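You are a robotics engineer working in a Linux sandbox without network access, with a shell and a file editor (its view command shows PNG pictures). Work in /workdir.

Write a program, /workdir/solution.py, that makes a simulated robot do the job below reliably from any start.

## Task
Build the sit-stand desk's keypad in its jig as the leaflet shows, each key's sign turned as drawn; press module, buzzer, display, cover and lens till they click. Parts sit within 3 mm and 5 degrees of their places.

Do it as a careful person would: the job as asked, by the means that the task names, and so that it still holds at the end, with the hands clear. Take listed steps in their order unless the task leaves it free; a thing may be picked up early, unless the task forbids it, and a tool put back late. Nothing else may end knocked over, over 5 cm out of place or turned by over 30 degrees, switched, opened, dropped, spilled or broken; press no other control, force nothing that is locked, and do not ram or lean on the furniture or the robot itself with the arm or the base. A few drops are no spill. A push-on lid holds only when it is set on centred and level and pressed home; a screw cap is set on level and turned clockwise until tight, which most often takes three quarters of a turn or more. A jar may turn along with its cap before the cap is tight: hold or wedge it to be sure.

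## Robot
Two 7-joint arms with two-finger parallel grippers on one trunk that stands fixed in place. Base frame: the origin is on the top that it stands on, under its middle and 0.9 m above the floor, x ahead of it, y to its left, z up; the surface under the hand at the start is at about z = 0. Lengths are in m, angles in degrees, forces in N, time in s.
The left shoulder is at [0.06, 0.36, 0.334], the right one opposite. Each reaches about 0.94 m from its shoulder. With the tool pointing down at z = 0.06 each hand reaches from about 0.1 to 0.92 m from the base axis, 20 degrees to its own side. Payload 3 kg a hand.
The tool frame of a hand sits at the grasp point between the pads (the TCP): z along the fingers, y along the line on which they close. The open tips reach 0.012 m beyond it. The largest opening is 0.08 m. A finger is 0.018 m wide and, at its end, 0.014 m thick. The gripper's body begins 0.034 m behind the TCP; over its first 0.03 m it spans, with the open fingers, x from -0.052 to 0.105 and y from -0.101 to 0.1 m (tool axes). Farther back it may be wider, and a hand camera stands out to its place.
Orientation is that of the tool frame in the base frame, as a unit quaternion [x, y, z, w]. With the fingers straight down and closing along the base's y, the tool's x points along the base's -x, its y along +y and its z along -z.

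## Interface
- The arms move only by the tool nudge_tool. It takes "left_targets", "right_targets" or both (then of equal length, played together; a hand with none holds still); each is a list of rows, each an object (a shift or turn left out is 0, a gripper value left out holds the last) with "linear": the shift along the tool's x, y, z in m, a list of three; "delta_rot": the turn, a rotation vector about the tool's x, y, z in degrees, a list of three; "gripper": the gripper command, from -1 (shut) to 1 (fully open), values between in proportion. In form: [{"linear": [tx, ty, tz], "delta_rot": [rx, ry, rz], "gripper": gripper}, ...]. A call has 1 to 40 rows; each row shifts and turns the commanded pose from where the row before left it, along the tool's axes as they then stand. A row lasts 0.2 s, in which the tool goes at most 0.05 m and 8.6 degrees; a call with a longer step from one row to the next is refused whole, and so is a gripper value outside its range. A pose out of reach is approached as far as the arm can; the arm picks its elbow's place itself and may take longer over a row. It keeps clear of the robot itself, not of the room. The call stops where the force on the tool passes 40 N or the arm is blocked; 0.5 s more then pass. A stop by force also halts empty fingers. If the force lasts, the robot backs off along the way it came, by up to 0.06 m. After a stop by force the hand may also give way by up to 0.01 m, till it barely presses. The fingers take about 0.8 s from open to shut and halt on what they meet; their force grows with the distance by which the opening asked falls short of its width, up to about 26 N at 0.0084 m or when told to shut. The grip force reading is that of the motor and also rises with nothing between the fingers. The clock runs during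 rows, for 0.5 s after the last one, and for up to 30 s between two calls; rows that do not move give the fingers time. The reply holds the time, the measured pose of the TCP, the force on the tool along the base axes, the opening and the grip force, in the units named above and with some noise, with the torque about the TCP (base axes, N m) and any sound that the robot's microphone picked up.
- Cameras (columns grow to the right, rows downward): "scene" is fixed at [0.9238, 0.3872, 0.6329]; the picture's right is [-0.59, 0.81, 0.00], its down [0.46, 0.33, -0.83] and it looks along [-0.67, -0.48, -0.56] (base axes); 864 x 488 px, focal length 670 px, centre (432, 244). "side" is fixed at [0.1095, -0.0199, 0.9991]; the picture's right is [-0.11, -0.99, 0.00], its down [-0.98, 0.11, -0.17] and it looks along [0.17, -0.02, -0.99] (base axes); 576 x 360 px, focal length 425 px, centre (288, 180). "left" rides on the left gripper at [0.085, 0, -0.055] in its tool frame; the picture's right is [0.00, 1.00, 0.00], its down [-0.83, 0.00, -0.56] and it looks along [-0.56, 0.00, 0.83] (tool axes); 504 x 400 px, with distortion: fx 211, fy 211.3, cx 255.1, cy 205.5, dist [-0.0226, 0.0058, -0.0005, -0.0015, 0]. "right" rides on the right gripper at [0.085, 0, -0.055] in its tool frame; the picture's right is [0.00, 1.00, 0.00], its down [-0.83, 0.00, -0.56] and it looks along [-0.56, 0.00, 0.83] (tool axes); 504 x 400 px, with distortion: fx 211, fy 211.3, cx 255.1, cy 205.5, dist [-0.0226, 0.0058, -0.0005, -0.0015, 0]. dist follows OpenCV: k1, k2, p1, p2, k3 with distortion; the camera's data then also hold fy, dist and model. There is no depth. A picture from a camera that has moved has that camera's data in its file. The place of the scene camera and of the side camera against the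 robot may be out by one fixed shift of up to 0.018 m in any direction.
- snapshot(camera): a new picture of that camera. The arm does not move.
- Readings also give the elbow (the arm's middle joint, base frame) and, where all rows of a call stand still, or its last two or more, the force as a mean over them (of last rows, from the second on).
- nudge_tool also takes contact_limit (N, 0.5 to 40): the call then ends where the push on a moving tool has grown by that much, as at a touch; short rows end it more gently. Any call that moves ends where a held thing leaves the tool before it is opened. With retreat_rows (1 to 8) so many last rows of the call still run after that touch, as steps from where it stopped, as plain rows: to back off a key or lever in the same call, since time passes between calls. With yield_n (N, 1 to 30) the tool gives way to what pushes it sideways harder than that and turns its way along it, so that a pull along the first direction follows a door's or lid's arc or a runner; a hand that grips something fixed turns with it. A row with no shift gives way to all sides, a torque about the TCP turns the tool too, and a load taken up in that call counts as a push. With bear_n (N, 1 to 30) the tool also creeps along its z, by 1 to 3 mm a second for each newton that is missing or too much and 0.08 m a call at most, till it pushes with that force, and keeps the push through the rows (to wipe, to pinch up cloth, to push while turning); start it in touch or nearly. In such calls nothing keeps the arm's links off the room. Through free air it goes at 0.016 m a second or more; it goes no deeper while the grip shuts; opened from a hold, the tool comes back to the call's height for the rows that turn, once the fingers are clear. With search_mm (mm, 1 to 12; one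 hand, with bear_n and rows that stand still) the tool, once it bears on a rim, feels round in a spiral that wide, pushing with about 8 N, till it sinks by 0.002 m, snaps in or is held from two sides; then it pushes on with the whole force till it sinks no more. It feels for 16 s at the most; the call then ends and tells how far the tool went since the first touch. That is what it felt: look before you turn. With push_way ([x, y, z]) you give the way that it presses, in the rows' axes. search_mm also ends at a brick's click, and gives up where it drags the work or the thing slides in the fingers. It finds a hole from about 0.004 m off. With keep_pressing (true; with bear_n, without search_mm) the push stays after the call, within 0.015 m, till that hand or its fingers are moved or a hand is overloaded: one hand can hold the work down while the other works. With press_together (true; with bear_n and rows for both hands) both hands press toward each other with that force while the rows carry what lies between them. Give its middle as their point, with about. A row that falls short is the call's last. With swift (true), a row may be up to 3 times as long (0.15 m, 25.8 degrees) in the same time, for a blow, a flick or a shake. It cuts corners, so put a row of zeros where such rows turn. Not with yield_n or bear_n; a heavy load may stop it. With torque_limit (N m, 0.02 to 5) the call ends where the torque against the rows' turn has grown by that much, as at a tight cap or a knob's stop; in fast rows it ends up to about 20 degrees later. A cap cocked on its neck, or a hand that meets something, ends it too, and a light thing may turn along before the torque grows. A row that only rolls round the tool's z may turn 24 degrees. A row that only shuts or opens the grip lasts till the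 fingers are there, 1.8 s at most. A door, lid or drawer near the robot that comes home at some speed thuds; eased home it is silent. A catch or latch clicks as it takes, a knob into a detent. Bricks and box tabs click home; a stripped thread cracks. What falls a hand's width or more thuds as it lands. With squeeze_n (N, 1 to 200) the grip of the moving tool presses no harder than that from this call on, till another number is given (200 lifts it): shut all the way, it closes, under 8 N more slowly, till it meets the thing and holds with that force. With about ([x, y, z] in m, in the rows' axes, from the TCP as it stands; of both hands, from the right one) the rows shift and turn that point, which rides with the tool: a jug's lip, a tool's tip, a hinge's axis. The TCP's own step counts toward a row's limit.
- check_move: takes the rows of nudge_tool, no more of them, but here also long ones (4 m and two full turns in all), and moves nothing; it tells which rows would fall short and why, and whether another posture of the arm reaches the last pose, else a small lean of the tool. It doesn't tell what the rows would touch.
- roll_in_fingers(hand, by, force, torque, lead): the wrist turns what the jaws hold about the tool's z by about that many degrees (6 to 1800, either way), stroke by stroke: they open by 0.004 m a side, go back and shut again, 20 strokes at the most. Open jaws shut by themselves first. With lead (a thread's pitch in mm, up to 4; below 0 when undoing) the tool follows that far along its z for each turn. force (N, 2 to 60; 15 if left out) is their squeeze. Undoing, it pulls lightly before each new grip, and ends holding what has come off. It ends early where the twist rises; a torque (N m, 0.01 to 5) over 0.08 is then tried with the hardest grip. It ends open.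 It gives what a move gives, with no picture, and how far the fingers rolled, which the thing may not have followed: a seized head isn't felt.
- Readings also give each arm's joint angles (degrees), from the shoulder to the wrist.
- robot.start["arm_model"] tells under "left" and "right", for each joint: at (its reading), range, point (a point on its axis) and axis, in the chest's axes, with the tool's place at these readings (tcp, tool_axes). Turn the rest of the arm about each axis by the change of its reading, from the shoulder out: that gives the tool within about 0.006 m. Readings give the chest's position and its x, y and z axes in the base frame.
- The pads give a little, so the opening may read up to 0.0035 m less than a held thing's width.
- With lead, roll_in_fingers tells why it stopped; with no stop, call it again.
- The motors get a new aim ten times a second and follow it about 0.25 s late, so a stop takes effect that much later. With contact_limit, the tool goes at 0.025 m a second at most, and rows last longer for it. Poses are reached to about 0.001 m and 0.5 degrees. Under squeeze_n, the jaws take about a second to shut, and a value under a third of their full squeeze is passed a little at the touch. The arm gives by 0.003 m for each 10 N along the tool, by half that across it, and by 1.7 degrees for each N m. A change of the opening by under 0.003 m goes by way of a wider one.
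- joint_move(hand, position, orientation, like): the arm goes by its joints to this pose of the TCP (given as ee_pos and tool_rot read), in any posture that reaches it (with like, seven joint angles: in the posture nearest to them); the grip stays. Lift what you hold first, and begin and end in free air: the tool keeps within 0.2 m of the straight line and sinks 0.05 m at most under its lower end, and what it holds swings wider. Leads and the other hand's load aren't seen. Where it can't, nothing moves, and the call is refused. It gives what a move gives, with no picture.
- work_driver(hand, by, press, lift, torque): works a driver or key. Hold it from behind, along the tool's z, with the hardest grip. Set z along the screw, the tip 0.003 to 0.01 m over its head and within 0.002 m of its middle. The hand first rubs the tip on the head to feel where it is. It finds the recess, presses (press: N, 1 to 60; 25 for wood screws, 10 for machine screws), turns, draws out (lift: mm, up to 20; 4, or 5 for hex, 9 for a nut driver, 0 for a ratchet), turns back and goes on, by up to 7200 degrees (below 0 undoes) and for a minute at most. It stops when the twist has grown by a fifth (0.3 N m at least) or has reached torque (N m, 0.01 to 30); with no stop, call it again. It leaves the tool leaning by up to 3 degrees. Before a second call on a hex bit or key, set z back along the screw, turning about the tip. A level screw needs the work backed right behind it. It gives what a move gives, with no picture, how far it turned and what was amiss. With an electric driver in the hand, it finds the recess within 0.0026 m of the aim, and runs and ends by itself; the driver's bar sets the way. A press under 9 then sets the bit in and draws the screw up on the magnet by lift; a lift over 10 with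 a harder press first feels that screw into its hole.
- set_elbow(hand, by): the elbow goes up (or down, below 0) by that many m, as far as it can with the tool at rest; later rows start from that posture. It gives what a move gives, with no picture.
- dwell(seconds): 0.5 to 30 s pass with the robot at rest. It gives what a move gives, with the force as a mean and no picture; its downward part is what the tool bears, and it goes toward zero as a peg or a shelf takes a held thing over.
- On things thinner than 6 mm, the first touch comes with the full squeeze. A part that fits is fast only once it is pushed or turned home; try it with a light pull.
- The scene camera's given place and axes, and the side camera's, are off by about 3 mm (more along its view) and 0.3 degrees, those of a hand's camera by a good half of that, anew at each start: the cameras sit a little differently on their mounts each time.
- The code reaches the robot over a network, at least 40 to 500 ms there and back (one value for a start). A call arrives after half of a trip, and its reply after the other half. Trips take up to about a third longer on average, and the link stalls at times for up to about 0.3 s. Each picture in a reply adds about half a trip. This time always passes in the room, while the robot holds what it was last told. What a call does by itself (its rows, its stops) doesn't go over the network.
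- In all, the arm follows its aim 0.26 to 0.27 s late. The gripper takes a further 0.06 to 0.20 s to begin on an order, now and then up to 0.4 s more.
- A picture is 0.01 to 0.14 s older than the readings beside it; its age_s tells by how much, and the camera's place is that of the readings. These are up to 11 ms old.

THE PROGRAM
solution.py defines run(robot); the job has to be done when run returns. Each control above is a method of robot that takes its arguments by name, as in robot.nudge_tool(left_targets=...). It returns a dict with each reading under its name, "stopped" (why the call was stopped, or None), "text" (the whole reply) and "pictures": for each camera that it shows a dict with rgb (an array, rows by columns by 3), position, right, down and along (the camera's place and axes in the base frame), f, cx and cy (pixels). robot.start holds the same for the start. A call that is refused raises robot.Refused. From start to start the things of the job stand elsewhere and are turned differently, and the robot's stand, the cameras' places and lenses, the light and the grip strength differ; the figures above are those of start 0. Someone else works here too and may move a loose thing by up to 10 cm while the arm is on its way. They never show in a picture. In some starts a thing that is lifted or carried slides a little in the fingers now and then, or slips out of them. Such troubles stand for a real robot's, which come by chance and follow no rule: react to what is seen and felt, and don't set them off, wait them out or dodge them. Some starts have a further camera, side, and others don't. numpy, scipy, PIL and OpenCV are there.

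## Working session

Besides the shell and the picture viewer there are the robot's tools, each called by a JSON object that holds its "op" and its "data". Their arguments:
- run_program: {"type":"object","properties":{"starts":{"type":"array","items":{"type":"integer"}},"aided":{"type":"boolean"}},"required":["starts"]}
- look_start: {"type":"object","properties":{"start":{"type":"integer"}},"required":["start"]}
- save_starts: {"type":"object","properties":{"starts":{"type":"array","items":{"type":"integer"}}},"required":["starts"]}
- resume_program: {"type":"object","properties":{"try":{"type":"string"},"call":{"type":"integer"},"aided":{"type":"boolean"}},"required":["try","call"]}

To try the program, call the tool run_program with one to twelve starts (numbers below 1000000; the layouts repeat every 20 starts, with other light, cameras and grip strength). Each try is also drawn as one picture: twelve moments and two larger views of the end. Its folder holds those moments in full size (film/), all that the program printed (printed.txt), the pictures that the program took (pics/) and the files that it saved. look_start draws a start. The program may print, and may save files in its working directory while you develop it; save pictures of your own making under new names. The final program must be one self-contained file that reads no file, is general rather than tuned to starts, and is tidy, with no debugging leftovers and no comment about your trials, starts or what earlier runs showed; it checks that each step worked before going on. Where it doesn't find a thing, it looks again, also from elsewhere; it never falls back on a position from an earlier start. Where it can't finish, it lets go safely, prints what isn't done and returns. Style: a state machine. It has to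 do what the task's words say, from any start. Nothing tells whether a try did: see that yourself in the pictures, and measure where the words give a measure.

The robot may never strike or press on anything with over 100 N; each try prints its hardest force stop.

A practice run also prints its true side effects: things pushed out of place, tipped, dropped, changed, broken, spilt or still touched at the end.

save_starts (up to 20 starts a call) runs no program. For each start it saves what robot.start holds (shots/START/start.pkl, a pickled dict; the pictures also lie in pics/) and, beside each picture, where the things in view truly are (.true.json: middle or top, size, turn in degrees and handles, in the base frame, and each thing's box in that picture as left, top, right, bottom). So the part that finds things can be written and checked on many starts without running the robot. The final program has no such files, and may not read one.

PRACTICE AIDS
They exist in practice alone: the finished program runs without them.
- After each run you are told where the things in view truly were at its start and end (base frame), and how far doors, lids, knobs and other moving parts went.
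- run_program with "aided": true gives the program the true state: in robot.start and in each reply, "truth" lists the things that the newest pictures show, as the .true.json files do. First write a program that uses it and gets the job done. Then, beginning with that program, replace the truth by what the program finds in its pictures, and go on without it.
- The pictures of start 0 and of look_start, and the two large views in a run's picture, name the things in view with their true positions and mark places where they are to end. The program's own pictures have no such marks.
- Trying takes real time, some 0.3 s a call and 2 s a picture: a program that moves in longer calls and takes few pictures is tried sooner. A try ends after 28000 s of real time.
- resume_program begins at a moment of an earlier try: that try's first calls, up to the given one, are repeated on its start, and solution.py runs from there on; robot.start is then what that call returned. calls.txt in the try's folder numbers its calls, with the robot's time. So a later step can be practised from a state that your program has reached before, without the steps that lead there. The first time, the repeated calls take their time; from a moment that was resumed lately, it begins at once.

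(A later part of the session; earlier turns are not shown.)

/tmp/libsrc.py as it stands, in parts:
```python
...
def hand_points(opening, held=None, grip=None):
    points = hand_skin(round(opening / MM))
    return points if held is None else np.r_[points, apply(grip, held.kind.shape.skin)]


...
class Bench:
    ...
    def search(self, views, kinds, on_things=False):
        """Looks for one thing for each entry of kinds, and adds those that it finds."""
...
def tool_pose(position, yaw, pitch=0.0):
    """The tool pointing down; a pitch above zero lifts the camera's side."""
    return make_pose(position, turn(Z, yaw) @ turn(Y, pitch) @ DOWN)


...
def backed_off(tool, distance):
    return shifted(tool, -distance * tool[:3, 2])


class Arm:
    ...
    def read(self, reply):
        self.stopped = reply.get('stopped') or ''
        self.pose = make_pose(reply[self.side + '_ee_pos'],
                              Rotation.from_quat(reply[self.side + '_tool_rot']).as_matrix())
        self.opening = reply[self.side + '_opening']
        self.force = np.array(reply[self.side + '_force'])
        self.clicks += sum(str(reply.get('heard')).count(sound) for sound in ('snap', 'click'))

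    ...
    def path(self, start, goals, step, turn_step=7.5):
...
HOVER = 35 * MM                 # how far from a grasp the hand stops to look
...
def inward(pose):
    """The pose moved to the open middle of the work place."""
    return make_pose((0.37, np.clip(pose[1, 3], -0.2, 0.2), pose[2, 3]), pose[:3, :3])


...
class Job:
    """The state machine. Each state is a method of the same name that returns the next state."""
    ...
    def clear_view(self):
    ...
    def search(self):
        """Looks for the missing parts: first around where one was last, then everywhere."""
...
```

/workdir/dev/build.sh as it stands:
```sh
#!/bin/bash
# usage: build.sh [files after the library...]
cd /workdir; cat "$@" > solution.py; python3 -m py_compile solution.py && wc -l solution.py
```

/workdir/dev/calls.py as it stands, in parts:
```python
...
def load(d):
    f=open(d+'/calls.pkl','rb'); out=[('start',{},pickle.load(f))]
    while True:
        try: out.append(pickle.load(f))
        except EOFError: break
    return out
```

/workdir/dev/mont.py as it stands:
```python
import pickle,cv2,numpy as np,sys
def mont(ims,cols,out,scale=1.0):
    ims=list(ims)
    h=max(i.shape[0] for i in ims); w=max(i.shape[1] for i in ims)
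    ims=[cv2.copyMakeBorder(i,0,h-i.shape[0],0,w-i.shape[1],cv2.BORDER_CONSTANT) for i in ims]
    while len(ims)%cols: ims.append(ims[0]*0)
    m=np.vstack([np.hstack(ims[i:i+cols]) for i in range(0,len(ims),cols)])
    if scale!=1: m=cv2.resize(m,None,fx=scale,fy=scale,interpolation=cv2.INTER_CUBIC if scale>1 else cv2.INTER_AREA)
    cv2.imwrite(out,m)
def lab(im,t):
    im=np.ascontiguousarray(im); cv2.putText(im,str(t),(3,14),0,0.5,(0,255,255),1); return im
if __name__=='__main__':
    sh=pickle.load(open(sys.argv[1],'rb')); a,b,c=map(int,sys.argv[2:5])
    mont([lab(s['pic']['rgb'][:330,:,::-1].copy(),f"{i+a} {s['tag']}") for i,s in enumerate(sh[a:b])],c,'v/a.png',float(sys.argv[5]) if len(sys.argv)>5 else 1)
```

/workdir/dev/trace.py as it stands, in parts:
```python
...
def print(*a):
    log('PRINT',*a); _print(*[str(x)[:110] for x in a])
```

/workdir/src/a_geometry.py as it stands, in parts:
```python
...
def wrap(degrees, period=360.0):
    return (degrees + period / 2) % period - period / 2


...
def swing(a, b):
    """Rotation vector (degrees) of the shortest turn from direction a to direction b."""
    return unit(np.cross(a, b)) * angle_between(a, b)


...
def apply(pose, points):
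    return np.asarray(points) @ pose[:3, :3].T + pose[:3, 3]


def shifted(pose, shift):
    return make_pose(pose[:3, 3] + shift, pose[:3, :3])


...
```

```bash
cd /workdir; python3 - <<'E'
import json,glob,numpy as np
for s in range(20):
    things={}
    for f in glob.glob(f'shots/{s}/pics/*.true.json')+glob.glob(f'shots/{s}/*.true.json'):
        d=json.load(open(f))
        d=d if isinstance(d,list) else d.get('things',d)
        for t in d:
            p=t.get('middle') or t.get('top')
            things[(t['name'],tuple(np.round(p,3)))]=t
    out=[]
    for (n,p),t in things.items():
        r=min(np.hypot(p[0]-0.06,p[1]-y) for y in(0.36,-0.36))
        if r<0.27 or p[0]<0.2: out.append(f'{n}({p[0]:.3f},{p[1]:.3f},{p[2]:.3f}) r={r:.2f}')
    print(s,len(things),'; '.join(out))
E
awk '/CHOOSE_GRASP #749/,/INSPECT #895/' runs/014_start20/log.txt | cut -c1-170 | head -120
```

```text
CHOOSE_GRASP #749 t=983.7 cpu=44 right arrow key
   [751 check] right hand would fall short: row 3, 4, 5 (row 3: joint 1, 4 at its end (1 is at the shoulder); short by 0.056 m and 19.0 degrees; 
   [752 check] right hand would fall short: row 8, 9, 10 (row 8: joint 4 at its end (1 is at the shoulder); short by 0.035 m and 0.0 degrees; no 
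   [756 check] left hand would fall short: row 15, 16 (row 15: the arm would meet the robot's body; short by 0.063 m and 14.0 degrees; no clear p
   [757 check] left hand would fall short: row 13, 14 (row 13: the arm would meet the other arm; short by 0.025 m and 0.0 degrees; no clear postu
   [759 check] right hand would fall short: row 2, 3, 4, 5 (row 2: joint 2, 4 at its end (1 is at the shoulder); short by 0.041 m and 19.0 degree
   [760 check] right hand would fall short: row 12, 13, 14 (row 12: joint 4 at its end (1 is at the shoulder); short by 0.036 m and 0.0 degrees; 
   [762 check] left hand would fall short: row 14, 15, 16 (row 14: the arm would meet the robot's body; short by 0.048 m and 1.0 degrees; no clea
   [763 check] left hand would fall short: row 13, 14 (row 13: the arm would meet the other arm; short by 0.037 m and 0.0 degrees; no clear postu
   [764 check] right hand would fall short: row 2, 3, 4, 5 (row 2: joint 2, 4 at its end (1 is at the shoulder); short by 0.041 m and 7.0 degrees
   [765 check] right hand would fall short: row 10, 11, 12 (row 10: joint 4 at its end (1 is at the shoulder); short by 0.034 m and 0.0 degrees; 
   [766 check] right hand would fall short: row 2, 3, 4, 5 (row 2: joint 2, 4 at its end (1 is at the shoulder); short by 0.041 m and 4.0 degrees
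   [767 check] right hand would fall short: row 10, 11, 12 (row 10: joint 4 at its end (1 is at the shoulder); short by 0.036 m and 0.0 degrees; 
   [768 check] right hand would fall short: row 2, 3, 4, 5 (row 2: joint 2, 4 at its end (1 is at the shoulder); short by 0.012 m and 1.0 degrees
   [769 check] right hand would fall short: row 10, 11, 12 (row 10: joint 4 at its end (1 is at the shoulder); short by 0.012 m and 0.0 degrees; 
   [770 check] right hand would fall short: row 2, 3, 4, 5 (row 2: joint 4 at its end (1 is at the shoulder); short by 0.046 m and 9.0 degrees; n
   [771 check] right hand would fall short: row 10, 11, 12 (row 10: joint 4 at its end (1 is at the shoulder); short by 0.009 m and 0.0 degrees; 
   [772 check] left hand would fall short: row 14, 15, 16 (row 14: the arm would meet the robot's body; short by 0.048 m and 1.0 degrees; no clea
   [773 check] left hand would fall short: row 13, 14 (row 13: the arm would meet the other arm; short by 0.037 m and 0.0 degrees; no clear postu
   [774 check] left hand would fall short: row 15, 16 (row 15: the arm would meet the robot's body; short by 0.065 m and 8.0 degrees; no clear po
   [775 check] left hand would fall short: row 13, 14 (row 13: the arm would meet the other arm; short by 0.05 m and 0.0 degrees; no clear postur
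   [776 check] right hand would fall short: row 3, 4, 5 (row 3: joint 4 at its end (1 is at the shoulder); short by 0.053 m and 5.0 degrees; no c
   [777 check] right hand would fall short: row 11, 12 (row 11: joint 4 at its end (1 is at the shoulder); short by 0.046 m and 0.0 degrees; no c
   [778 check] right hand would fall short: row 2, 3, 4, 5 (row 2: joint 2, 4 at its end (1 is at the shoulder); short by 0.041 m and 19.0 degree
   [779 check] right hand would fall short: row 12, 13, 14 (row 12: joint 4 at its end (1 is at the shoulder); short by 0.035 m and 0.0 degrees; 
   [780 check] right hand would fall short: row 2, 3, 4, 5 (row 2: joint 4 at its end (1 is at the shoulder); short by 0.047 m and 9.0 degrees; n
   [781 check] right hand would fall short: row 11, 12 (row 11: joint 4 at its end (1 is at the shoulder); short by 0.045 m and 0.0 degrees; no c
   [782 check] right hand would fall short: row 2, 3, 4, 5 (row 2: joint 4 at its end (1 is at the shoulder); short by 0.039 m and 7.0 degrees; n
   [783 check] right hand would fall short: row 11, 12 (row 11: joint 4 at its end (1 is at the shoulder); short by 0.073 m and 0.0 degrees; no c
   [784 check] left hand would fall short: row 15, 16 (row 15: the arm would meet the robot's body; short by 0.062 m and 13.0 degrees; no clear p
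   [785 check] left hand would fall short: row 13, 14 (row 13: the arm would meet the other arm; short by 0.025 m and 0.0 degrees; no clear postu
   [786 check] left hand would fall short: row 15, 16 (row 15: the arm would meet the robot's body; short by 0.043 m and 5.0 degrees; no clear po
   [787 check] left hand would fall short: row 13, 14 (row 13: the arm would meet the other arm; short by 0.023 m and 0.0 degrees; no clear postu
   [788 check] right hand would fall short: row 2, 3, 4, 5 (row 2: joint 2, 4 at its end (1 is at the shoulder); short by 0.015 m and 7.0 degrees
   [789 check] right hand would fall short: row 12, 13, 14 (row 12: joint 4 at its end (1 is at the shoulder); short by 0.012 m and 0.0 degrees; 
   [790 check] right hand would fall short: row 5 (row 5: the arm would meet the robot's body; short by 0.032 m and 0.0 degrees; no clear posture
   [791 check] right hand would fall short: row 12 (row 12: the arm would meet the robot's body; short by 0.03 m and 0.0 degrees; no clear postur
   [792 check] right hand would fall short: row 2, 3, 4, 5 (row 2: joint 4 at its end (1 is at the shoulder); short by 0.059 m and 6.0 degrees; n
   [793 check] right hand would fall short: row 10, 11, 12 (row 10: the arm would meet the robot's body; short by 0.009 m and 0.0 degrees; no cle
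   [794 check] right hand would fall short: row 2, 3, 4, 5 (row 2: joint 4 at its end (1 is at the shoulder); short by 0.048 m and 9.0 degrees; n
   [795 check] right hand would fall short: row 12, 13 (row 12: joint 4 at its end (1 is at the shoulder); short by 0.006 m and 0.0 degrees; no c
   [796 check] right hand would fall short: row 3, 4, 5 (row 3: joint 2, 4 at its end (1 is at the shoulder); short by 0.061 m and 29.0 degrees; 
   [797 check] right hand would fall short: row 13, 14 (row 13: joint 4 at its end (1 is at the shoulder); short by 0.056 m and 0.0 degrees; anot
   [798 check] left hand would fall short: row 15, 16 (row 15: the arm would meet the robot's body; short by 0.02 m and 2.0 degrees; no clear pos
   [799 check] left hand would fall short: row 13, 14 (row 13: the arm would meet the robot's body; short by 0.011 m and 0.0 degrees; no clear po
   plan right arrow key shift cost 2.4 open 40 grasp 205.23 -348.59 25.23 19.52 34.91 -29.21
INSPECT #800 t=992.2 cpu=44 right arrow key
   [802 check] right hand would fall short: row 2, 3, 4 (row 2: joint 2, 4 at its end (1 is at the shoulder); short by 0.045 m and 4.0 degrees; n
   [803 check] right hand would fall short: row 9, 10, 11 (row 9: joint 4 at its end (1 is at the shoulder); short by 0.02 m and 0.0 degrees; no 
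   [804 check] right hand would fall short: row 2, 3, 4 (row 2: joint 2, 4 at its end (1 is at the shoulder); short by 0.05 m and 5.0 degrees; an
   [805 check] right hand would fall short: row 9, 10, 11 (row 9: joint 4 at its end (1 is at the shoulder); short by 0.025 m and 0.0 degrees; an
   [806 check] right hand would fall short: row 2, 3, 4, 5 (row 2: joint 2, 4 at its end (1 is at the shoulder); short by 0.031 m and 3.0 degrees
   [807 check] right hand would fall short: row 9, 10, 11 (row 9: joint 4 at its end (1 is at the shoulder); short by 0.054 m and 0.0 degrees; no
   [808 check] right hand would fall short: row 2, 3, 4, 5 (row 2: joint 2, 4 at its end (1 is at the shoulder); short by 0.037 m and 3.0 degrees
   [809 check] right hand would fall short: row 9, 10, 11 (row 9: joint 4 at its end (1 is at the shoulder); short by 0.061 m and 0.0 degrees; no
   [810 check] right hand would fall short: row 2, 3, 4, 5 (row 2: joint 4 at its end (1 is at the shoulder); short by 0.055 m and 6.0 degrees; n
   [811 check] right hand would fall short: row 9, 10, 11 (row 9: joint 4 at its end (1 is at the shoulder); short by 0.075 m and 0.0 degrees; no
   [812 check] right hand would fall short: row 2, 3, 4, 5 (row 2: joint 2, 4 at its end (1 is at the shoulder); short by 0.06 m and 6.0 degrees;
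   [813 check] right hand would fall short: row 8, 9, 10, 11 (row 8: joint 4 at its end (1 is at the shoulder); short by 0.008 m and 0.0 degrees;
   [814 check] right hand would fall short: row 2, 3, 4 (row 2: joint 2, 4 at its end (1 is at the shoulder); short by 0.053 m and 1.0 degrees; n
   [815 check] right hand would fall short: row 9, 10, 11 (row 9: joint 4 at its end (1 is at the shoulder); short by 0.006 m and 0.0 degrees; no
   [816 check] right hand would fall short: row 2, 3, 4 (row 2: joint 2, 4 at its end (1 is at the shoulder); short by 0.056 m and 2.0 degrees; n
   [817 check] right hand would fall short: row 9, 10, 11 (row 9: the arm would meet the robot's body; short by 0.013 m and 0.0 degrees; no clear
   [818 check] right hand would fall short: row 2, 3, 4, 5 (row 2: joint 2, 4 at its end (1 is at the shoulder); short by 0.031 m and 0.0 degrees
   [819 check] right hand would fall short: row 9, 10, 11 (row 9: joint 4 at its end (1 is at the shoulder); short by 0.053 m and 0.0 degrees; no
   [820 check] right hand would fall short: row 2, 3, 4, 5 (row 2: joint 2, 4 at its end (1 is at the shoulder); short by 0.035 m and 0.0 degrees
   [821 check] right hand would fall short: row 9, 10, 11 (row 9: joint 4 at its end (1 is at the shoulder); short by 0.064 m and 0.0 degrees; no
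   [822 check] right hand would fall short: row 2, 3, 4, 5 (row 2: joint 2, 4 at its end (1 is at the shoulder); short by 0.049 m and 1.0 degrees
   [823 check] right hand would fall short: row 8, 9, 10, 11 (row 8: joint 4 at its end (1 is at the shoulder); short by 0.01 m and 0.0 degrees; 
   [824 check] right hand would fall short: row 2, 3, 4, 5 (row 2: joint 4 at its end (1 is at the shoulder); short by 0.054 m and 2.0 degrees; n
   [825 check] right hand would fall short: row 8, 9, 10, 11 (row 8: joint 4 at its end (1 is at the shoulder); short by 0.022 m and 0.0 degrees;
   [826 check] right hand would fall short: row 2, 3, 4 (row 2: joint 2, 4 at its end (1 is at the shoulder); short by 0.049 m and 10.0 degrees; 
   [827 check] right hand would fall short: row 10, 11, 12 (row 10: joint 4 at its end (1 is at the shoulder); short by 0.045 m and 0.0 degrees; 
   [828 check] right hand would fall short: row 2, 3, 4 (row 2: joint 2, 4 at its end (1 is at the shoulder); short by 0.054 m and 11.0 degrees; 
   [829 check] right hand would fall short: row 10, 11, 12 (row 10: joint 4 at its end (1 is at the shoulder); short by 0.047 m and 0.0 degrees; 
   [830 check] right hand would fall short: row 2, 3, 4 (row 2: joint 2, 4 at its end (1 is at the shoulder); short by 0.08 m and 15.0 degrees; n
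   [831 check] right hand would fall short: row 10, 11, 12 (row 10: joint 4 at its end (1 is at the shoulder); short by 0.056 m and 0.0 degrees; 
   [832 check] right hand would fall short: row 2, 3, 4, 5 (row 2: joint 2, 4 at its end (1 is at the shoulder); short by 0.037 m and 7.0 degrees
   [833 check] right hand would fall short: row 10, 11, 12 (row 10: joint 4 at its end (1 is at the shoulder); short by 0.059 m and 0.0 degrees; 
   [834 check] right hand would fall short: row 2, 3, 4, 5 (row 2: joint 4 at its end (1 is at the shoulder); short by 0.055 m and 11.0 degrees; 
   [835 check] right hand would fall short: row 10, 11, 12 (row 10: joint 4 at its end (1 is at the shoulder); short by 0.059 m and 0.0 degrees; 
   [836 check] right hand would fall short: row 2, 3, 4, 5 (row 2: joint 2, 4 at its end (1 is at the shoulder); short by 0.061 m and 12.0 degree
   [837 check] right hand would fall short: row 10, 11, 12 (row 10: joint 4 at its end (1 is at the shoulder); short by 0.06 m and 0.0 degrees; n
   measure arrow key 200.39 -345.87 9.06 -0.00 0.00 -28.74 0.76 moved 0.2 2
CHOOSE_GRASP #844 t=1036.1 cpu=45 right arrow key
   [846 check] right hand would fall short: row 1, 2 (row 1: joint 4 at its end (1 is at the shoulder); short by 0.027 m and 36.0 degrees; no cle
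   [847 check] right hand would fall short: row 6, 7, 8 (row 6: joint 4 at its end (1 is at the shoulder); short by 0.038 m and 0.0 degrees; no c
   [851 check] left hand would fall short: row 15, 16 (row 15: the arm would meet the robot's body; short by 0.065 m and 14.0 degrees; no clear p
   [852 check] left hand would fall short: row 13, 14 (row 13: the arm would meet the other arm; short by 0.025 m and 0.0 degrees; no clear postu
   [854 check] right hand would fall short: row 2, 3, 4, 5 (row 2: joint 2, 4 at its end (1 is at the shoulder); short by 0.041 m and 19.0 degree
   [855 check] right hand would fall short: row 12, 13, 14 (row 12: joint 4 at its end (1 is at the shoulder); short by 0.036 m and 0.0 degrees; 
   [857 check] left hand would fall short: row 14, 15, 16 (row 14: the arm would meet the robot's body; short by 0.047 m and 1.0 degrees; no clea
   [858 check] left hand would fall short: row 13, 14 (row 13: the arm would meet the other arm; short by 0.037 m and 0.0 degrees; no clear postu
   [859 check] right hand would fall short: row 2, 3, 4, 5 (row 2: joint 4 at its end (1 is at the shoulder); short by 0.042 m and 8.0 degrees; n
   [860 check] right hand would fall short: row 10, 11, 12 (row 10: joint 4 at its end (1 is at the shoulder); short by 0.034 m and 0.0 degrees; 
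   [861 check] right hand would fall short: row 2, 3, 4, 5 (row 2: joint 2, 4 at its end (1 is at the shoulder); short by 0.042 m and 4.0 degrees
   [862 check] right hand would fall short: row 10, 11, 12 (row 10: joint 4 at its end (1 is at the shoulder); short by 0.036 m and 0.0 degrees; 
   [863 check] right hand would fall short: row 2, 3, 4, 5 (row 2: joint 4 at its end (1 is at the shoulder); short by 0.017 m and 2.0 degrees; n
   [864 check] right hand would fall short: row 10, 11, 12 (row 10: joint 4 at its end (1 is at the shoulder); short by 0.012 m and 0.0 degrees; 
   [865 check] right hand would fall short: row 2, 3, 4, 5 (row 2: joint 4 at its end (1 is at the shoulder); short by 0.046 m and 9.0 degrees; n
   [866 check] right hand would fall short: row 10, 11, 12 (row 10: joint 4 at its end (1 is at the shoulder); short by 0.009 m and 0.0 degrees; 
   [867 check] left hand would fall short: row 14, 15, 16 (row 14: the arm would meet the robot's body; short by 0.047 m and 1.0 degrees; no clea
   [868 check] left hand would fall short: row 13, 14 (row 13: the arm would meet the other arm; short by 0.037 m and 0.0 degrees; no clear postu
   [869 check] left hand would fall short: row 15, 16 (row 15: the arm would meet the robot's body; short by 0.065 m and 8.0 degrees; no clear po
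   [870 check] left hand would fall short: row 13, 14 (row 13: the arm would meet the other arm; short by 0.05 m and 0.0 degrees; no clear postur
   [871 check] right hand would fall short: row 3, 4, 5 (row 3: joint 4 at its end (1 is at the shoulder); short by 0.054 m and 6.0 degrees; no c
   [872 check] right hand would fall short: row 11, 12 (row 11: joint 4 at its end (1 is at the shoulder); short by 0.046 m and 0.0 degrees; no c
   [873 check] right hand would fall short: row 2, 3, 4, 5 (row 2: joint 2, 4 at its end (1 is at the shoulder); short by 0.041 m and 19.0 degree
   [874 check] right hand would fall short: row 12, 13, 14 (row 12: joint 4 at its end (1 is at the shoulder); short by 0.035 m and 0.0 degrees; 
   [875 check] right hand would fall short: row 2, 3, 4, 5 (row 2: joint 4 at its end (1 is at the shoulder); short by 0.048 m and 9.0 degrees; n
   [876 check] right hand would fall short: row 11, 12 (row 11: joint 4 at its end (1 is at the shoulder); short by 0.046 m and 0.0 degrees; no c
   [877 check] right hand would fall short: row 2, 3, 4, 5 (row 2: joint 4 at its end (1 is at the shoulder); short by 0.039 m and 7.0 degrees; n
   [878 check] right hand would fall short: row 11, 12 (row 11: joint 4 at its end (1 is at the shoulder); short by 0.074 m and 0.0 degrees; no c
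   [879 check] left hand would fall short: row 15, 16 (row 15: the arm would meet the robot's body; short by 0.063 m and 14.0 degrees; no clear p
   [880 check] left hand would fall short: row 13, 14 (row 13: the arm would meet the other arm; short by 0.025 m and 0.0 degrees; no clear postu
   [881 check] left hand would fall short: row 15, 16 (row 15: the arm would meet the robot's body; short by 0.043 m and 5.0 degrees; no clear po
   [882 check] left hand would fall short: row 13, 14 (row 13: the arm would meet the other arm; short by 0.023 m and 0.0 degrees; no clear postu
   [883 check] right hand would fall short: row 2, 3, 4, 5 (row 2: joint 2, 4 at its end (1 is at the shoulder); short by 0.016 m and 7.0 degrees
   [884 check] right hand would fall short: row 12, 13, 14 (row 12: joint 4 at its end (1 is at the shoulder); short by 0.012 m and 0.0 degrees; 
   [885 check] right hand would fall short: row 5 (row 5: the arm would meet the robot's body; short by 0.034 m and 0.0 degrees; no clear postureTraceback (most recent call last):
  File "<stdin>", line 9, in <module>
    return _wrapfunc(a, 'round', decimals=decimals, out=out)
    return _wrapit(obj, method, *args, **kwds)
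    result = getattr(arr, method)(*args, **kwds)
TypeError: unsupported operand type(s) for *: 'NoneType' and 'float'
```

```bash
cd /workdir; ls shots/0 shots/0/pics; head -c 900 shots/0/pics/000_scene.true.json; cat > /tmp/near.py <<'E'
import json,glob,numpy as np
for s in range(20):
    things={}
    for f in glob.glob(f'shots/{s}/pics/*.true.json')+glob.glob(f'shots/{s}/*.true.json'):
        d=json.load(open(f))
        d=d if isinstance(d,list) else d.get('things',d)
        for t in d:
            p=t.get('middle') or t.get('top')
            if p: things[(t['name'],tuple(np.round(p,3)))]=t
    out=[]
    for (n,p),t in things.items():
        r=min(np.hypot(p[0]-0.06,p[1]-y) for y in(0.36,-0.36))
        if r<0.25 or p[0]<0.19: out.append(f'{n}({p[0]:.3f},{p[1]:.3f},{p[2]:.3f}) r={r:.2f}')
    print(s,len(things),'; '.join(out))
E
python3 /tmp/near.py
```

```text
shots/0:
pics
start.pkl

shots/0/pics:
000_left.json
000_left.png
000_left.true.json
000_right.json
000_right.png
000_right.true.json
000_scene.json
000_scene.png
000_scene.true.json
000_side.json
000_side.png
000_side.true.json
{"time_s": 0.0, "things": [{"name": "circuit board", "centre": [0.43, 0.085, 0.019], "size": [0.202, 0.05, 0.005], "yaw": -90.0, "tilt": 0, "foot_top_z": [0.016, 0.021], "box": [388, 359, 551, 460]}, {"name": "key dome", "centre": [0.428, -0.05, 0.013], "size": [0.016, 0.016, 0.01], "yaw": -112.0, "tilt": 0, "foot_top_z": [0.008, 0.018], "box": [375, 355, 387, 367]}, {"name": "key dome", "centre": [0.367, 0.257, 0.013], "size": [0.016, 0.016, 0.01], "yaw": 53.0, "tilt": 0, "foot_top_z": [0.008, 0.018], "box": [614, 434, 629, 449]}, {"name": "key dome", "centre": [0.262, 0.181, 0.013], "size": [0.016, 0.016, 0.01], "yaw": 91.0, "tilt": 0, "foot_top_z": [0.008, 0.018], "box": [592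, 356, 605, 368]}, {"name": "key dome", "centre": [0.305, 0.059, 0.013], "size": [0.016, 0.016, 0.01], "yaw": -161.0, "tilt": 0, "foot_top_z": [0.008, 0.018], "box": [495, 336, 507, 349]}, {"name": "key frame", "c0 0 
1 0 
2 0 
3 0 
4 0 
5 0 
6 0 
7 0 
8 0 
9 0 
10 0 
11 0 
12 0 
13 0 
14 0 
15 0 
16 0 
17 0 
18 0 
19 0 
```

```bash
cd /workdir; sed -i "s/t.get('middle') or t.get('top')/t.get('centre')/" /tmp/near.py; python3 /tmp/near.py
```

```text
0 16 key frame(0.214,0.258,0.013) r=0.18; arrow keycap(0.200,-0.346,0.016) r=0.14
1 16 key dome(0.239,0.281,0.013) r=0.20; key frame(0.245,0.359,0.013) r=0.19; arrow keycap(0.265,-0.310,0.008) r=0.21
2 16 key dome(0.149,0.058,0.013) r=0.31; key dome(0.224,0.349,0.013) r=0.16; radio module(0.271,0.401,0.013) r=0.21; buzzer(0.292,0.285,0.013) r=0.24
3 16 key dome(0.198,0.290,0.013) r=0.15; key dome(0.216,0.203,0.013) r=0.22; buzzer(0.271,0.321,0.013) r=0.21
4 16 key dome(0.199,0.191,0.013) r=0.22; arrow keycap(0.277,-0.365,0.008) r=0.22; stand keycap(0.270,-0.274,0.013) r=0.23
5 16 key dome(0.204,0.194,0.013) r=0.22; sit keycap(0.222,-0.268,0.014) r=0.19
6 16 key dome(0.205,0.174,0.013) r=0.24; arrow keycap(0.295,-0.285,0.016) r=0.25; height display(0.201,0.246,0.013) r=0.18
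7 16 key dome(0.300,0.326,0.013) r=0.24; key dome(0.230,0.300,0.013) r=0.18; key dome(0.186,0.233,0.008) r=0.18; arrow keycap(0.252,-0.312,0.008) r=0.20; arrow keycap(0.216,-0.266,0.015) r=0.18; radio module(0.267,0.351,0.013) r=0.21
8 16 arrow keycap(0.229,-0.191,0.016) r=0.24; stand keycap(0.214,-0.234,0.016) r=0.20; buzzer(0.196,0.177,0.013) r=0.23
9 16 key dome(0.255,0.424,0.005) r=0.21; key dome(0.236,0.326,0.013) r=0.18; key dome(0.263,0.245,0.013) r=0.23; arrow keycap(0.260,-0.368,0.008) r=0.20; arrow keycap(0.234,-0.236,0.016) r=0.21
10 16 arrow keycap(0.225,-0.174,0.016) r=0.25; arrow keycap(0.273,-0.265,0.008) r=0.23; sit keycap(0.212,-0.220,0.013) r=0.21; radio module(0.182,0.342,0.013) r=0.12; buzzer(0.157,0.397,0.013) r=0.10; height display(0.167,0.246,0.013) r=0.16
11 16 key dome(0.222,0.204,0.013) r=0.22; arrow keycap(0.293,-0.321,0.016) r=0.24; arrow keycap(0.188,-0.312,0.014) r=0.14; radio module(0.229,0.239,0.013) r=0.21; height display(0.220,0.329,0.005) r=0.16
12 16 key dome(0.259,0.237,0.013) r=0.23; arrow keycap(0.270,-0.320,0.016) r=0.21
13 16 key dome(0.122,0.063,0.005) r=0.30; key dome(0.170,0.444,0.013) r=0.14; key dome(0.120,0.113,0.005) r=0.25; key dome(0.182,0.351,0.013) r=0.12; radio module(0.156,0.299,0.013) r=0.11; buzzer(0.225,0.354,0.013) r=0.17
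14 16 key dome(0.258,0.354,0.013) r=0.20; key dome(0.183,0.196,0.008) r=0.20; arrow keycap(0.204,-0.226,0.016) r=0.20; buzzer(0.217,0.293,0.013) r=0.17; height display(0.300,0.417,0.005) r=0.25
15 16 key dome(0.210,0.203,0.013) r=0.22; key dome(0.271,0.232,0.013) r=0.25; arrow keycap(0.189,-0.205,0.014) r=0.20; sit keycap(0.273,-0.320,0.016) r=0.22; height display(0.263,0.325,0.005) r=0.21
16 16 key dome(0.203,0.268,0.013) r=0.17; arrow keycap(0.304,-0.325,0.013) r=0.25; stand keycap(0.247,-0.287,0.016) r=0.20; radio module(0.183,0.172,0.013) r=0.22; buzzer(0.164,0.279,0.013) r=0.13
17 16 key dome(0.183,0.011,0.008) r=0.37; key dome(0.176,-0.112,0.005) r=0.27; key dome(0.195,0.287,0.005) r=0.15; arrow keycap(0.210,-0.296,0.016) r=0.16; sit keycap(0.202,-0.347,0.016) r=0.14; stand keycap(0.219,-0.227,0.016) r=0.21; height display(0.205,0.159,0.013) r=0.25
18 16 key dome(0.256,0.261,0.013) r=0.22; radio module(0.202,0.310,0.013) r=0.15; buzzer(0.252,0.347,0.013) r=0.19
19 16 arrow keycap(0.228,-0.242,0.016) r=0.21
```

```bash
cd /workdir; cat > dev/e6.py <<'E'

import pickle
def run(robot):
    job=Job(robot); job.clear_view()
    rng=np.random.default_rng(int(abs(robot.start['left_ee_pos'][0])*1e4)); out=[]
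    for i in range(900):
        arm=job.arms[i%2]; cross=(i//2)%2
        s=arm.sign*(-1 if cross else 1)
        r=rng.uniform(0.09,0.3); az=rng.uniform(-75,40)
        p=np.array([0.06+r*np.cos(np.radians(az)),s*(0.36+r*np.sin(np.radians(az))),0.025])
        pitch=0 if rng.random()<0.4 else rng.uniform(-26,50)
        yaw=rng.uniform(-180,180) if (pitch==0 or rng.random()<0.3) else s*az+rng.uniform(-60,60)+(180 if pitch<0 else 0)
        tool=tool_pose(p,yaw,pitch); above=backed_off(tool,HOVER)
        high=shifted(above,Z*0.02)
        res=[]
        for goals in ([inward(arm.aim),inward(high),high,above,tool],):
            rows=arm.rows(arm.aim,arm.path(arm.aim,goals,0.1,45))
            try: t=robot.check_move(**{arm.side+'_targets':rows})['text']
            except robot.Refused as e: t='refused '+str(e)
            res.append((len(rows),t))
        out.append((arm.side,cross,r,az,yaw,pitch,tool,res))
    pickle.dump(out,open('reach.pkl','wb'))
E
dev/build.sh src/[a-z]_*.py dev/e6.py
```

```text
1769 solution.py
```

{"op": "run_program", "data": {"starts": [20,21], "aided": true}}

```text
start 20: the program ran to its end; ended at 398 s after 902 calls; force stops 0; side effects: none; picture: runs/015_start20/film.png
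truly, at the start (base frame, m): circuit board middle [0.43, 0.085, 0.019], turned -90.0 degrees; key dome middle [0.428, -0.05, 0.013], turned -112.0 degrees; key dome middle [0.367, 0.257, 0.013], turned 53.0 degrees; key dome middle [0.262, 0.181, 0.013], turned 91.0 degrees; key dome middle [0.305, 0.059, 0.013], turned -161.0 degrees; key frame middle [0.214, 0.258, 0.013], turned -15.0 degrees; arrow keycap middle [0.327, -0.077, 0.016], turned -171.0 degrees; arrow keycap middle [0.2, -0.346, 0.016], turned -29.0 degrees; sit keycap middle [0.341, -0.143, 0.016], turned 82.0 degrees; stand keycap middle [0.358, -0.005, 0.016], turned 141.0 degrees; radio module middle [0.336, 0.106, 0.013], turned -151.0 degrees; buzzer middle [0.368, 0.151, 0.013], turned -95.0 degrees; height display middle [0.284, 0.107, 0.013], turned -11.0 degrees; keypad cover middle [0.453, -0.18, 0.015], turned 87.0 degrees; display lens middle [0.34, -0.312, 0.019], turned -90.0 degrees; spray bottle trigger middle [0.689, 0.221, 0.225], turned to -0.0 degrees (shut 0.0, open 20.0)
truly, at the end (base frame, m): circuit board middle [0.43, 0.085, 0.019], turned -90.0 degrees; key dome middle [0.428, -0.05, 0.013], turned -112.0 degrees; key dome middle [0.367, 0.257, 0.013], turned 53.0 degrees; key dome middle [0.262, 0.181, 0.013], turned 91.0 degrees; key dome middle [0.305, 0.059, 0.013], turned -161.0 degrees; key frame middle [0.214, 0.258, 0.013], turned -15.0 degrees; arrow keycap middle [0.327, -0.077, 0.016], turned -171.0 degrees; arrow keycap middle [0.2, -0.346, 0.016], turned -29.0 degrees; sit keycap middle [0.341, -0.143, 0.016], turned 82.0 degrees; stand keycap middle [0.358, -0.005, 0.016], turned 141.0 degrees; radio module middle [0.336, 0.106, 0.013], turned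 -151.0 degrees; buzzer middle [0.368, 0.151, 0.013], turned -95.0 degrees; height display middle [0.284, 0.107, 0.013], turned -11.0 degrees; keypad cover middle [0.453, -0.18, 0.015], turned 87.0 degrees; display lens middle [0.34, -0.312, 0.019], turned -90.0 degrees; sponge middle [0.43, 0.41, 0.016]
truly, parts that move: spray bottle trigger turns from 0 (shut) to 20 (open) degrees: -0 at the start, -0 to -0 on the way, -0 at the end

start 21: the program ran to its end; ended at 86 s after 902 calls; force stops 0; side effects: none; picture: runs/015_start21/film.png
truly, at the start (base frame, m): circuit board middle [0.43, 0.185, 0.019], turned -90.0 degrees; key dome middle [0.239, 0.281, 0.013], turned 90.0 degrees; key dome middle [0.389, 0.057, 0.013], turned -119.0 degrees; key dome middle [0.374, 0.006, 0.013], turned -109.0 degrees; key dome middle [0.337, 0.246, 0.013], turned 18.0 degrees; key frame middle [0.245, 0.359, 0.013], turned -174.0 degrees; arrow keycap middle [0.353, -0.052, 0.016], turned -42.0 degrees; arrow keycap middle [0.265, -0.31, 0.008], turned -172.0 degrees; sit keycap middle [0.428, 0.052, 0.016], turned -103.0 degrees; stand keycap middle [0.371, -0.112, 0.016], turned 26.0 degrees; radio module middle [0.339, 0.107, 0.013], turned 54.0 degrees; buzzer middle [0.325, 0.045, 0.013], turned 61.0 degrees; height display middle [0.29, -0.084, 0.013], turned -5.0 degrees; keypad cover middle [0.43, -0.085, 0.015], turned -90.0 degrees; display lens middle [0.34, -0.212, 0.019], turned -90.0 degrees; spray bottle trigger middle [0.73, 0.375, 0.225], turned to -0.0 degrees (shut 0.0, open 20.0)
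truly, at the end (base frame, m): circuit board middle [0.43, 0.185, 0.019], turned -90.0 degrees; key dome middle [0.239, 0.281, 0.013], turned 90.0 degrees; key dome middle [0.389, 0.057, 0.013], turned -119.0 degrees; key dome middle [0.374, 0.006, 0.013], turned -109.0 degrees; key dome middle [0.337, 0.246, 0.013], turned 18.0 degrees; key frame middle [0.245, 0.359, 0.013], turned -174.0 degrees; arrow keycap middle [0.353, -0.052, 0.016], turned -42.0 degrees; arrow keycap middle [0.265, -0.31, 0.008], turned -172.0 degrees; sit keycap middle [0.428, 0.052, 0.016], turned -103.0 degrees; stand keycap middle [0.371, -0.112, 0.016], turned 26.0 degrees; radio module middle [0.339, 0.107, 0.013], turned 54.0 degrees; buzzer middle [0.325, 0.045, 0.013], turned 61.0 degrees; height display middle [0.29, -0.084, 0.013], turned -5.0 degrees; keypad cover middle [0.43, -0.085, 0.015], turned -90.0 degrees; display lens middle [0.34, -0.212, 0.019], turned -90.0 degrees; sponge middle [0.43, 0.51, 0.016]
truly, parts that move: spray bottle trigger turns from 0 (shut) to 20 (open) degrees: -0 at the start, -0 to -0 on the way, -0 at the end
```

```bash
cd /workdir; cat > dev/r1.py <<'E'
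exec(open('/workdir/dev/lib.py').read())
import re
D=[x for s in(20,21) for x in pickle.load(open(f'runs/015_start{s}/reach.pkl','rb'))]
def cls(t):
    if 'short' not in t: return 'ok'
    m=re.search(r'\(row \d+: ([^;(]*)',t); return m.group(1).strip()
def bend(tool,S):
    F=apply(tool,-0.21*Z); v=S-F; rho=np.linalg.norm(v-(v@tool[:3,2])*tool[:3,2])
    c=(v@v+0.088**2-0.215**2)/(2*0.088*rho)
    return np.degrees(np.arccos(np.clip(c,-1,1)))
rows=[]
for side,cross,r,az,yaw,pitch,tool,res in D:
    sg=1 if side=='left' else -1; S=np.array([0.06,0.36*sg,0.334]); B=S*[1,-1 if cross else 1,1]
    pts=apply(tool,hand_points(0.04)); hi=shifted(backed_off(tool,HOVER),0.02*Z)
    col=min(np.hypot(*(apply(t,hand_points(0.04))[:,:2]-B[:2]).T).min() for t in(tool,hi))
    lean=swing(-Z,tool[:3,2]); reach=tool[:3,3]-S
    mid=np.degrees(np.arctan2(reach[1],reach[0]))-45*sg
    rows.append(dict(cross=cross,r=r,az=az,yaw=yaw,pitch=pitch,c=cls(res[0][1]),phi=max(bend(tool,S),bend(hi,S)),col=col,tw=wrap(yaw-mid)*sg,far=np.linalg.norm(apply(tool,-0.21*Z)-S),t=res[0][1],n=res[0][0],tool=tool,sg=sg))
if __name__=='__main__':
  for cross in(0,1):
    R=[x for x in rows if x['cross']==cross]
    print(cross,Counter(x['c'] for x in R).most_common())
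    for key,edges in(('phi',[0,1,20,40,50,60,70,80,90,100,120,181]),('col',np.arange(0,0.2,0.015)),('tw',range(-180,181,30)),('far',np.arange(.5,.9,.03))):
        print(' ',key,' '.join('%.3g:%d/%d'%(a,sum(x['c']=='ok' for x in R if a<=x[key]<b),sum(1 for x in R if a<=x[key]<b)) for a,b in zip(edges,edges[1:])))
E
python3 dev/r1.py
```

```text
0 [('joint 4 at its end', 417), ('ok', 325), ("the arm would meet the robot's body", 104), ('joint 4, 7 at its end', 42), ('joint 2, 4 at its end', 7), ('joint 4, 6, 7 at its end', 1), ('joint 1, 4 at its end', 1), ('joint 2, 4, 7 at its end', 1), ('joint 5 at its end', 1), ('joint 3, 7 at its end', 1)]
  phi 0:180/186 1:30/35 20:58/75 40:41/58 50:13/52 60:1/59 70:2/56 80:0/74 90:0/68 100:0/72 120:0/165
  col 0:0/52 0.015:0/45 0.03:0/56 0.045:0/71 0.06:0/65 0.075:6/81 0.09:13/76 0.105:28/73 0.12:19/56 0.135:43/72 0.15:50/64 0.165:59/68 0.18:49/53
  tw -180:11/72 -150:10/76 -120:19/66 -90:17/61 -60:9/33 -30:37/82 0:56/109 30:39/92 60:56/106 90:30/89 120:18/51 150:23/63
  far 0.5:0/0 0.53:0/0 0.56:0/0 0.59:0/0 0.62:0/0 0.65:0/0 0.68:0/0 0.71:0/0 0.74:0/0 0.77:0/0 0.8:0/0 0.83:0/0 0.86:0/0
1 [('ok', 351), ('the arm would meet the other arm', 209), ("the arm would meet the robot's body", 183), ('the arm is stretched', 148), ('joint 1, 2 at its end', 3), ('joint 7 at its end', 3), ('joint 6 at its end', 1), ('joint 2, 5 at its end', 1), ('joint 6, 7 at its end', 1)]
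  phi 0:351/900 1:0/0 20:0/0 40:0/0 50:0/0 60:0/0 70:0/0 80:0/0 90:0/0 100:0/0 120:0/0
  col 0:0/50 0.015:0/40 0.03:0/71 0.045:0/77 0.06:1/71 0.075:14/70 0.09:32/73 0.105:48/73 0.12:50/72 0.135:47/62 0.15:35/51 0.165:37/59 0.18:41/57
  tw -180:41/80 -150:27/78 -120:17/56 -90:22/67 -60:32/79 -30:24/59 0:36/67 30:16/61 60:18/72 90:36/80 120:37/98 150:45/103
  far 0.5:28/31 0.53:37/47 0.56:36/64 0.59:22/59 0.62:22/67 0.65:27/65 0.68:36/66 0.71:36/73 0.74:23/67 0.77:30/74 0.8:7/70 0.83:0/58 0.86:0/42
```

```bash
cd /workdir; cat > dev/r2.py <<'E'
__name__='x'
exec(open('/workdir/dev/r1.py').read())
R=[x for x in rows if not x['cross'] and x['phi']<45]
print('own',len(R),Counter(x['c'] for x in R))
for x in R:
    if x['c']!='ok' and x['col']>0.08 or x['c']=='ok' and x['col']<0.09: print('%.3f az%4.0f yaw%5.0f p%4.0f phi%3.0f col%.3f tw%5.0f'%(x['r'],x['az'],x['yaw'],x['pitch'],x['phi'],x['col'],x['tw']),x['n'],x['t'][27:110] if x['c']!='ok' else 'ok')
R=[x for x in rows if x['cross'] and x['far']<0.795 and x['col']>0.09]
print('cross',len(R),Counter(x['c'] for x in R))
for x in sorted(R,key=lambda x:x['c']):
    if x['c']!='ok': print('%.3f az%4.0f yaw%5.0f p%4.0f far%.3f col%.3f tw%5.0f'%(x['r'],x['az'],x['yaw'],x['pitch'],x['far'],x['col'],x['tw']),x['n'],np.round(x['tool'][:2,3],2),x['t'][27:120])
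E
python3 dev/r2.py | cut -c1-170 | head -90
```

```text
own 332 Counter({'ok': 292, "the arm would meet the robot's body": 27, 'joint 4 at its end': 8, 'joint 4, 7 at its end': 4, 'joint 3, 7 at its end': 1})
0.175 az -28 yaw -160 p -21 phi 42 col0.138 tw -127 15 : row 13, 14, 15 (row 13: joint 4, 7 at its end (1 is at the shoulder); short by 0.
0.264 az  34 yaw  176 p   0 phi 44 col0.194 tw -165 16 : row 12, 13, 14, 15, 16 (row 12: joint 4, 7 at its end (1 is at the shoulder); sho
0.175 az -48 yaw  -49 p  25 phi 29 col0.089 tw   44 12  row 12 (row 12: the arm would meet the robot's body; short by 0.004 m and 0.0 degr
0.127 az -30 yaw   30 p  47 phi  0 col0.080 tw   46 12 : row 12 (row 12: the arm would meet the robot's body; short by 0.009 m and 0.0 deg
0.278 az  21 yaw  199 p  -3 phi 25 col0.194 tw -175 16 : row 15, 16 (row 15: joint 4 at its end (1 is at the shoulder); short by 0.007 m a
0.206 az  37 yaw  185 p -18 phi 36 col0.155 tw -167 17  row 15, 16, 17 (row 15: the arm would meet the robot's body; short by 0.079 m and 
0.148 az  23 yaw   48 p  37 phi  0 col0.076 tw   70 13 ok
0.280 az -50 yaw -146 p   0 phi 32 col0.221 tw -119 15 : row 14, 15 (row 14: joint 4 at its end (1 is at the shoulder); short by 0.007 m a
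0.201 az -26 yaw  137 p -20 phi 27 col0.160 tw -152 16  row 16 (row 16: the arm would meet the robot's body; short by 0.032 m and 0.0 degr
0.261 az -72 yaw  258 p  -3 phi 38 col0.207 tw -141 17 : row 15, 16, 17 (row 15: the arm would meet the robot's body; short by 0.025 m and
0.262 az -23 yaw  230 p  -4 phi 36 col0.202 tw -161 15 : row 13, 14, 15 (row 13: joint 4 at its end (1 is at the shoulder); short by 0.02 
0.150 az -57 yaw  -85 p  41 phi  0 col0.084 tw   17 14 ok
0.144 az  -4 yaw   32 p  40 phi  0 col0.080 tw   81 13 ok
0.267 az  -3 yaw -159 p   0 phi 42 col0.208 tw -112 14  row 14 (row 14: joint 3, 7 at its end (1 is at the shoulder); short by 0.013 m and
0.263 az -56 yaw  114 p   0 phi 45 col0.205 tw -145 16  row 14, 15, 16 (row 14: the arm would meet the robot's body; short by 0.026 m and 
0.179 az  -7 yaw  -17 p  20 phi 43 col0.084 tw   35 12 ok
0.146 az -48 yaw   -5 p  43 phi  0 col0.087 tw   88 12 ok
0.268 az  -6 yaw -177 p   0 phi 42 col0.210 tw -132 15 : row 13, 14, 15 (row 13: joint 4, 7 at its end (1 is at the shoulder); short by 0.
0.169 az -51 yaw  -74 p  29 phi 23 col0.084 tw   21 13 ok
0.289 az -67 yaw  248 p  -1 phi 19 col0.232 tw -136 16 : row 15 (row 15: joint 4 at its end (1 is at the shoulder); short by 0.008 m and 0
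0.273 az -68 yaw -118 p   0 phi 38 col0.215 tw -129 17 : row 16, 17 (row 16: joint 4 at its end (1 is at the shoulder); short by 0.007 m a
0.253 az -64 yaw  282 p  -7 phi 33 col0.179 tw -172 18 : row 16, 17, 18 (row 16: the arm would meet the robot's body; short by 0.003 m and
0.198 az  -8 yaw  160 p -17 phi 41 col0.155 tw -147 15  row 13, 14, 15 (row 13: joint 4 at its end (1 is at the shoulder); short by 0.029 
0.264 az -66 yaw   69 p   0 phi 45 col0.172 tw -180 18  row 15, 16, 17, 18 (row 15: joint 4, 7 at its end (1 is at the shoulder); short by
0.282 az -42 yaw -124 p   0 phi 30 col0.224 tw -149 16 : row 15, 16 (row 15: the arm would meet the robot's body; short by 0.014 m and 0.0
cross 349 Counter({'ok': 324, 'the arm would meet the other arm': 19, "the arm would meet the robot's body": 3, 'joint 6 at its end': 1, 'joint 2, 5 at its end': 1, 'join
0.215 az -49 yaw   94 p  46 far0.458 col0.160 tw -145 17 [ 0.2 -0.2]  row 17 (row 17: joint 1, 2 at its end (1 is at the shoulder); short by 0.029 m and 0.0 degre
0.291 az -70 yaw  -98 p  49 far0.343 col0.240 tw -139 18 [0.16 0.09] : row 17, 18 (row 17: joint 2, 5 at its end (1 is at the shoulder); short by 0.011 m and 1.0 
0.183 az -66 yaw -110 p  39 far0.453 col0.121 tw -122 18 [0.13 0.19] : row 15, 16, 17, 18 (row 15: joint 6 at its end (1 is at the shoulder); short by 0.047 m and
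0.183 az   0 yaw -170 p   0 far0.751 col0.125 tw  -69 16 [0.24 0.36] : row 14 (row 14: the arm would meet the other arm; short by 0.012 m and 0.0 degrees; another
0.166 az -72 yaw  121 p   0 far0.573 col0.107 tw    8 16 [0.11 0.2 ] : row 14, 15, 16 (row 14: the arm would meet the other arm; short by 0.045 m and 0.0 degrees;
0.158 az   3 yaw  176 p   0 far0.752 col0.100 tw  -61 16 [ 0.22 -0.37]  row 14 (row 14: the arm would meet the other arm; short by 0.027 m and 0.0 degrees; another 
0.168 az  -5 yaw  160 p   0 far0.732 col0.109 tw  -78 16 [ 0.23 -0.35]  row 14 (row 14: the arm would meet the other arm; short by 0.011 m and 0.0 degrees; another 
0.218 az   3 yaw  -49 p   0 far0.768 col0.119 tw  167 15 [0.28 0.37] : row 13, 14, 15 (row 13: the arm would meet the other arm; short by 0.048 m and 0.0 degrees;
0.179 az   8 yaw  214 p  -0 far0.771 col0.099 tw  -24 16 [ 0.24 -0.38]  row 14 (row 14: the arm would meet the other arm; short by 0.019 m and 0.0 degrees; another 
0.202 az   7 yaw   35 p   1 far0.777 col0.112 tw  155 16 [ 0.26 -0.39]  row 14 (row 14: the arm would meet the other arm; short by 0.02 m and 0.0 degrees; another p
0.161 az  19 yaw  177 p   0 far0.795 col0.103 tw  -59 16 [ 0.21 -0.41]  row 14, 15, 16 (row 14: the arm would meet the other arm; short by 0.066 m and 0.0 degrees; 
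0.170 az -57 yaw  159 p   0 far0.594 col0.101 tw  -34 16 [0.15 0.22] : row 14, 15, 16 (row 14: the arm would meet the other arm; short by 0.018 m and 0.0 degrees;
0.178 az -63 yaw  145 p   0 far0.577 col0.120 tw  -18 16 [0.14 0.2 ] : row 14, 15 (row 14: the arm would meet the other arm; short by 0.017 m and 0.0 degrees; ano
0.151 az  17 yaw  173 p   0 far0.785 col0.092 tw  -48 16 [0.2  0.41] : row 14, 15, 16 (row 14: the arm would meet the other arm; short by 0.077 m and 0.0 degrees;
0.160 az  16 yaw -156 p   0 far0.786 col0.102 tw  -80 16 [0.21 0.4 ] : row 14, 15, 16 (row 14: the arm would meet the other arm; short by 0.065 m and 0.0 degrees;
0.177 az   4 yaw  163 p   0 far0.761 col0.119 tw  -75 16 [ 0.24 -0.37]  row 14 (row 14: the arm would meet the other arm; short by 0.012 m and 0.0 degrees; another 
0.152 az   8 yaw  206 p  -4 far0.758 col0.094 tw  -30 16 [ 0.21 -0.38]  row 14 (row 14: the arm would meet the other arm; short by 0.031 m and 0.0 degrees; another 
0.174 az -64 yaw  -85 p   4 far0.592 col0.097 tw   43 16 [ 0.14 -0.2 ]  row 14, 15, 16 (row 14: the arm would meet the other arm; short by 0.029 m and 0.0 degrees; 
0.151 az -68 yaw -103 p   0 far0.591 col0.093 tw   26 16 [ 0.12 -0.22]  row 14, 15, 16 (row 14: the arm would meet the other arm; short by 0.045 m and 0.0 degrees; 
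0.220 az -21 yaw   62 p  -8 far0.702 col0.116 tw  180 15 [ 0.27 -0.28]  row 13, 14, 15 (row 13: the arm would meet the other arm; short by 0.058 m and 0.0 degrees; 
0.174 az  16 yaw  169 p   0 far0.793 col0.116 tw  -69 16 [ 0.23 -0.41]  row 14, 15 (row 14: the arm would meet the other arm; short by 0.041 m and 0.0 degrees; no c
0.149 az   6 yaw  151 p  -3 far0.764 col0.092 tw  -85 16 [ 0.21 -0.38]  row 14, 15 (row 14: the arm would meet the other arm; short by 0.039 m and 0.0 degrees; anot
0.201 az -36 yaw -122 p   0 far0.633 col0.095 tw -118 16 [0.22 0.24] : row 14, 15, 16 (row 14: the arm would meet the robot's body; short by 0.005 m and 0.0 degre
0.175 az -68 yaw  112 p  36 far0.464 col0.110 tw -119 18 [ 0.12 -0.2 ]  row 16, 17, 18 (row 16: the arm would meet the robot's body; short by 0.041 m and 0.0 degree
0.186 az -27 yaw   71 p   2 far0.661 col0.101 tw -169 21 [ 0.23 -0.28]  row 19, 20, 21 (row 19: the arm would meet the robot's body; short by 0.015 m and 33.0 degre
```

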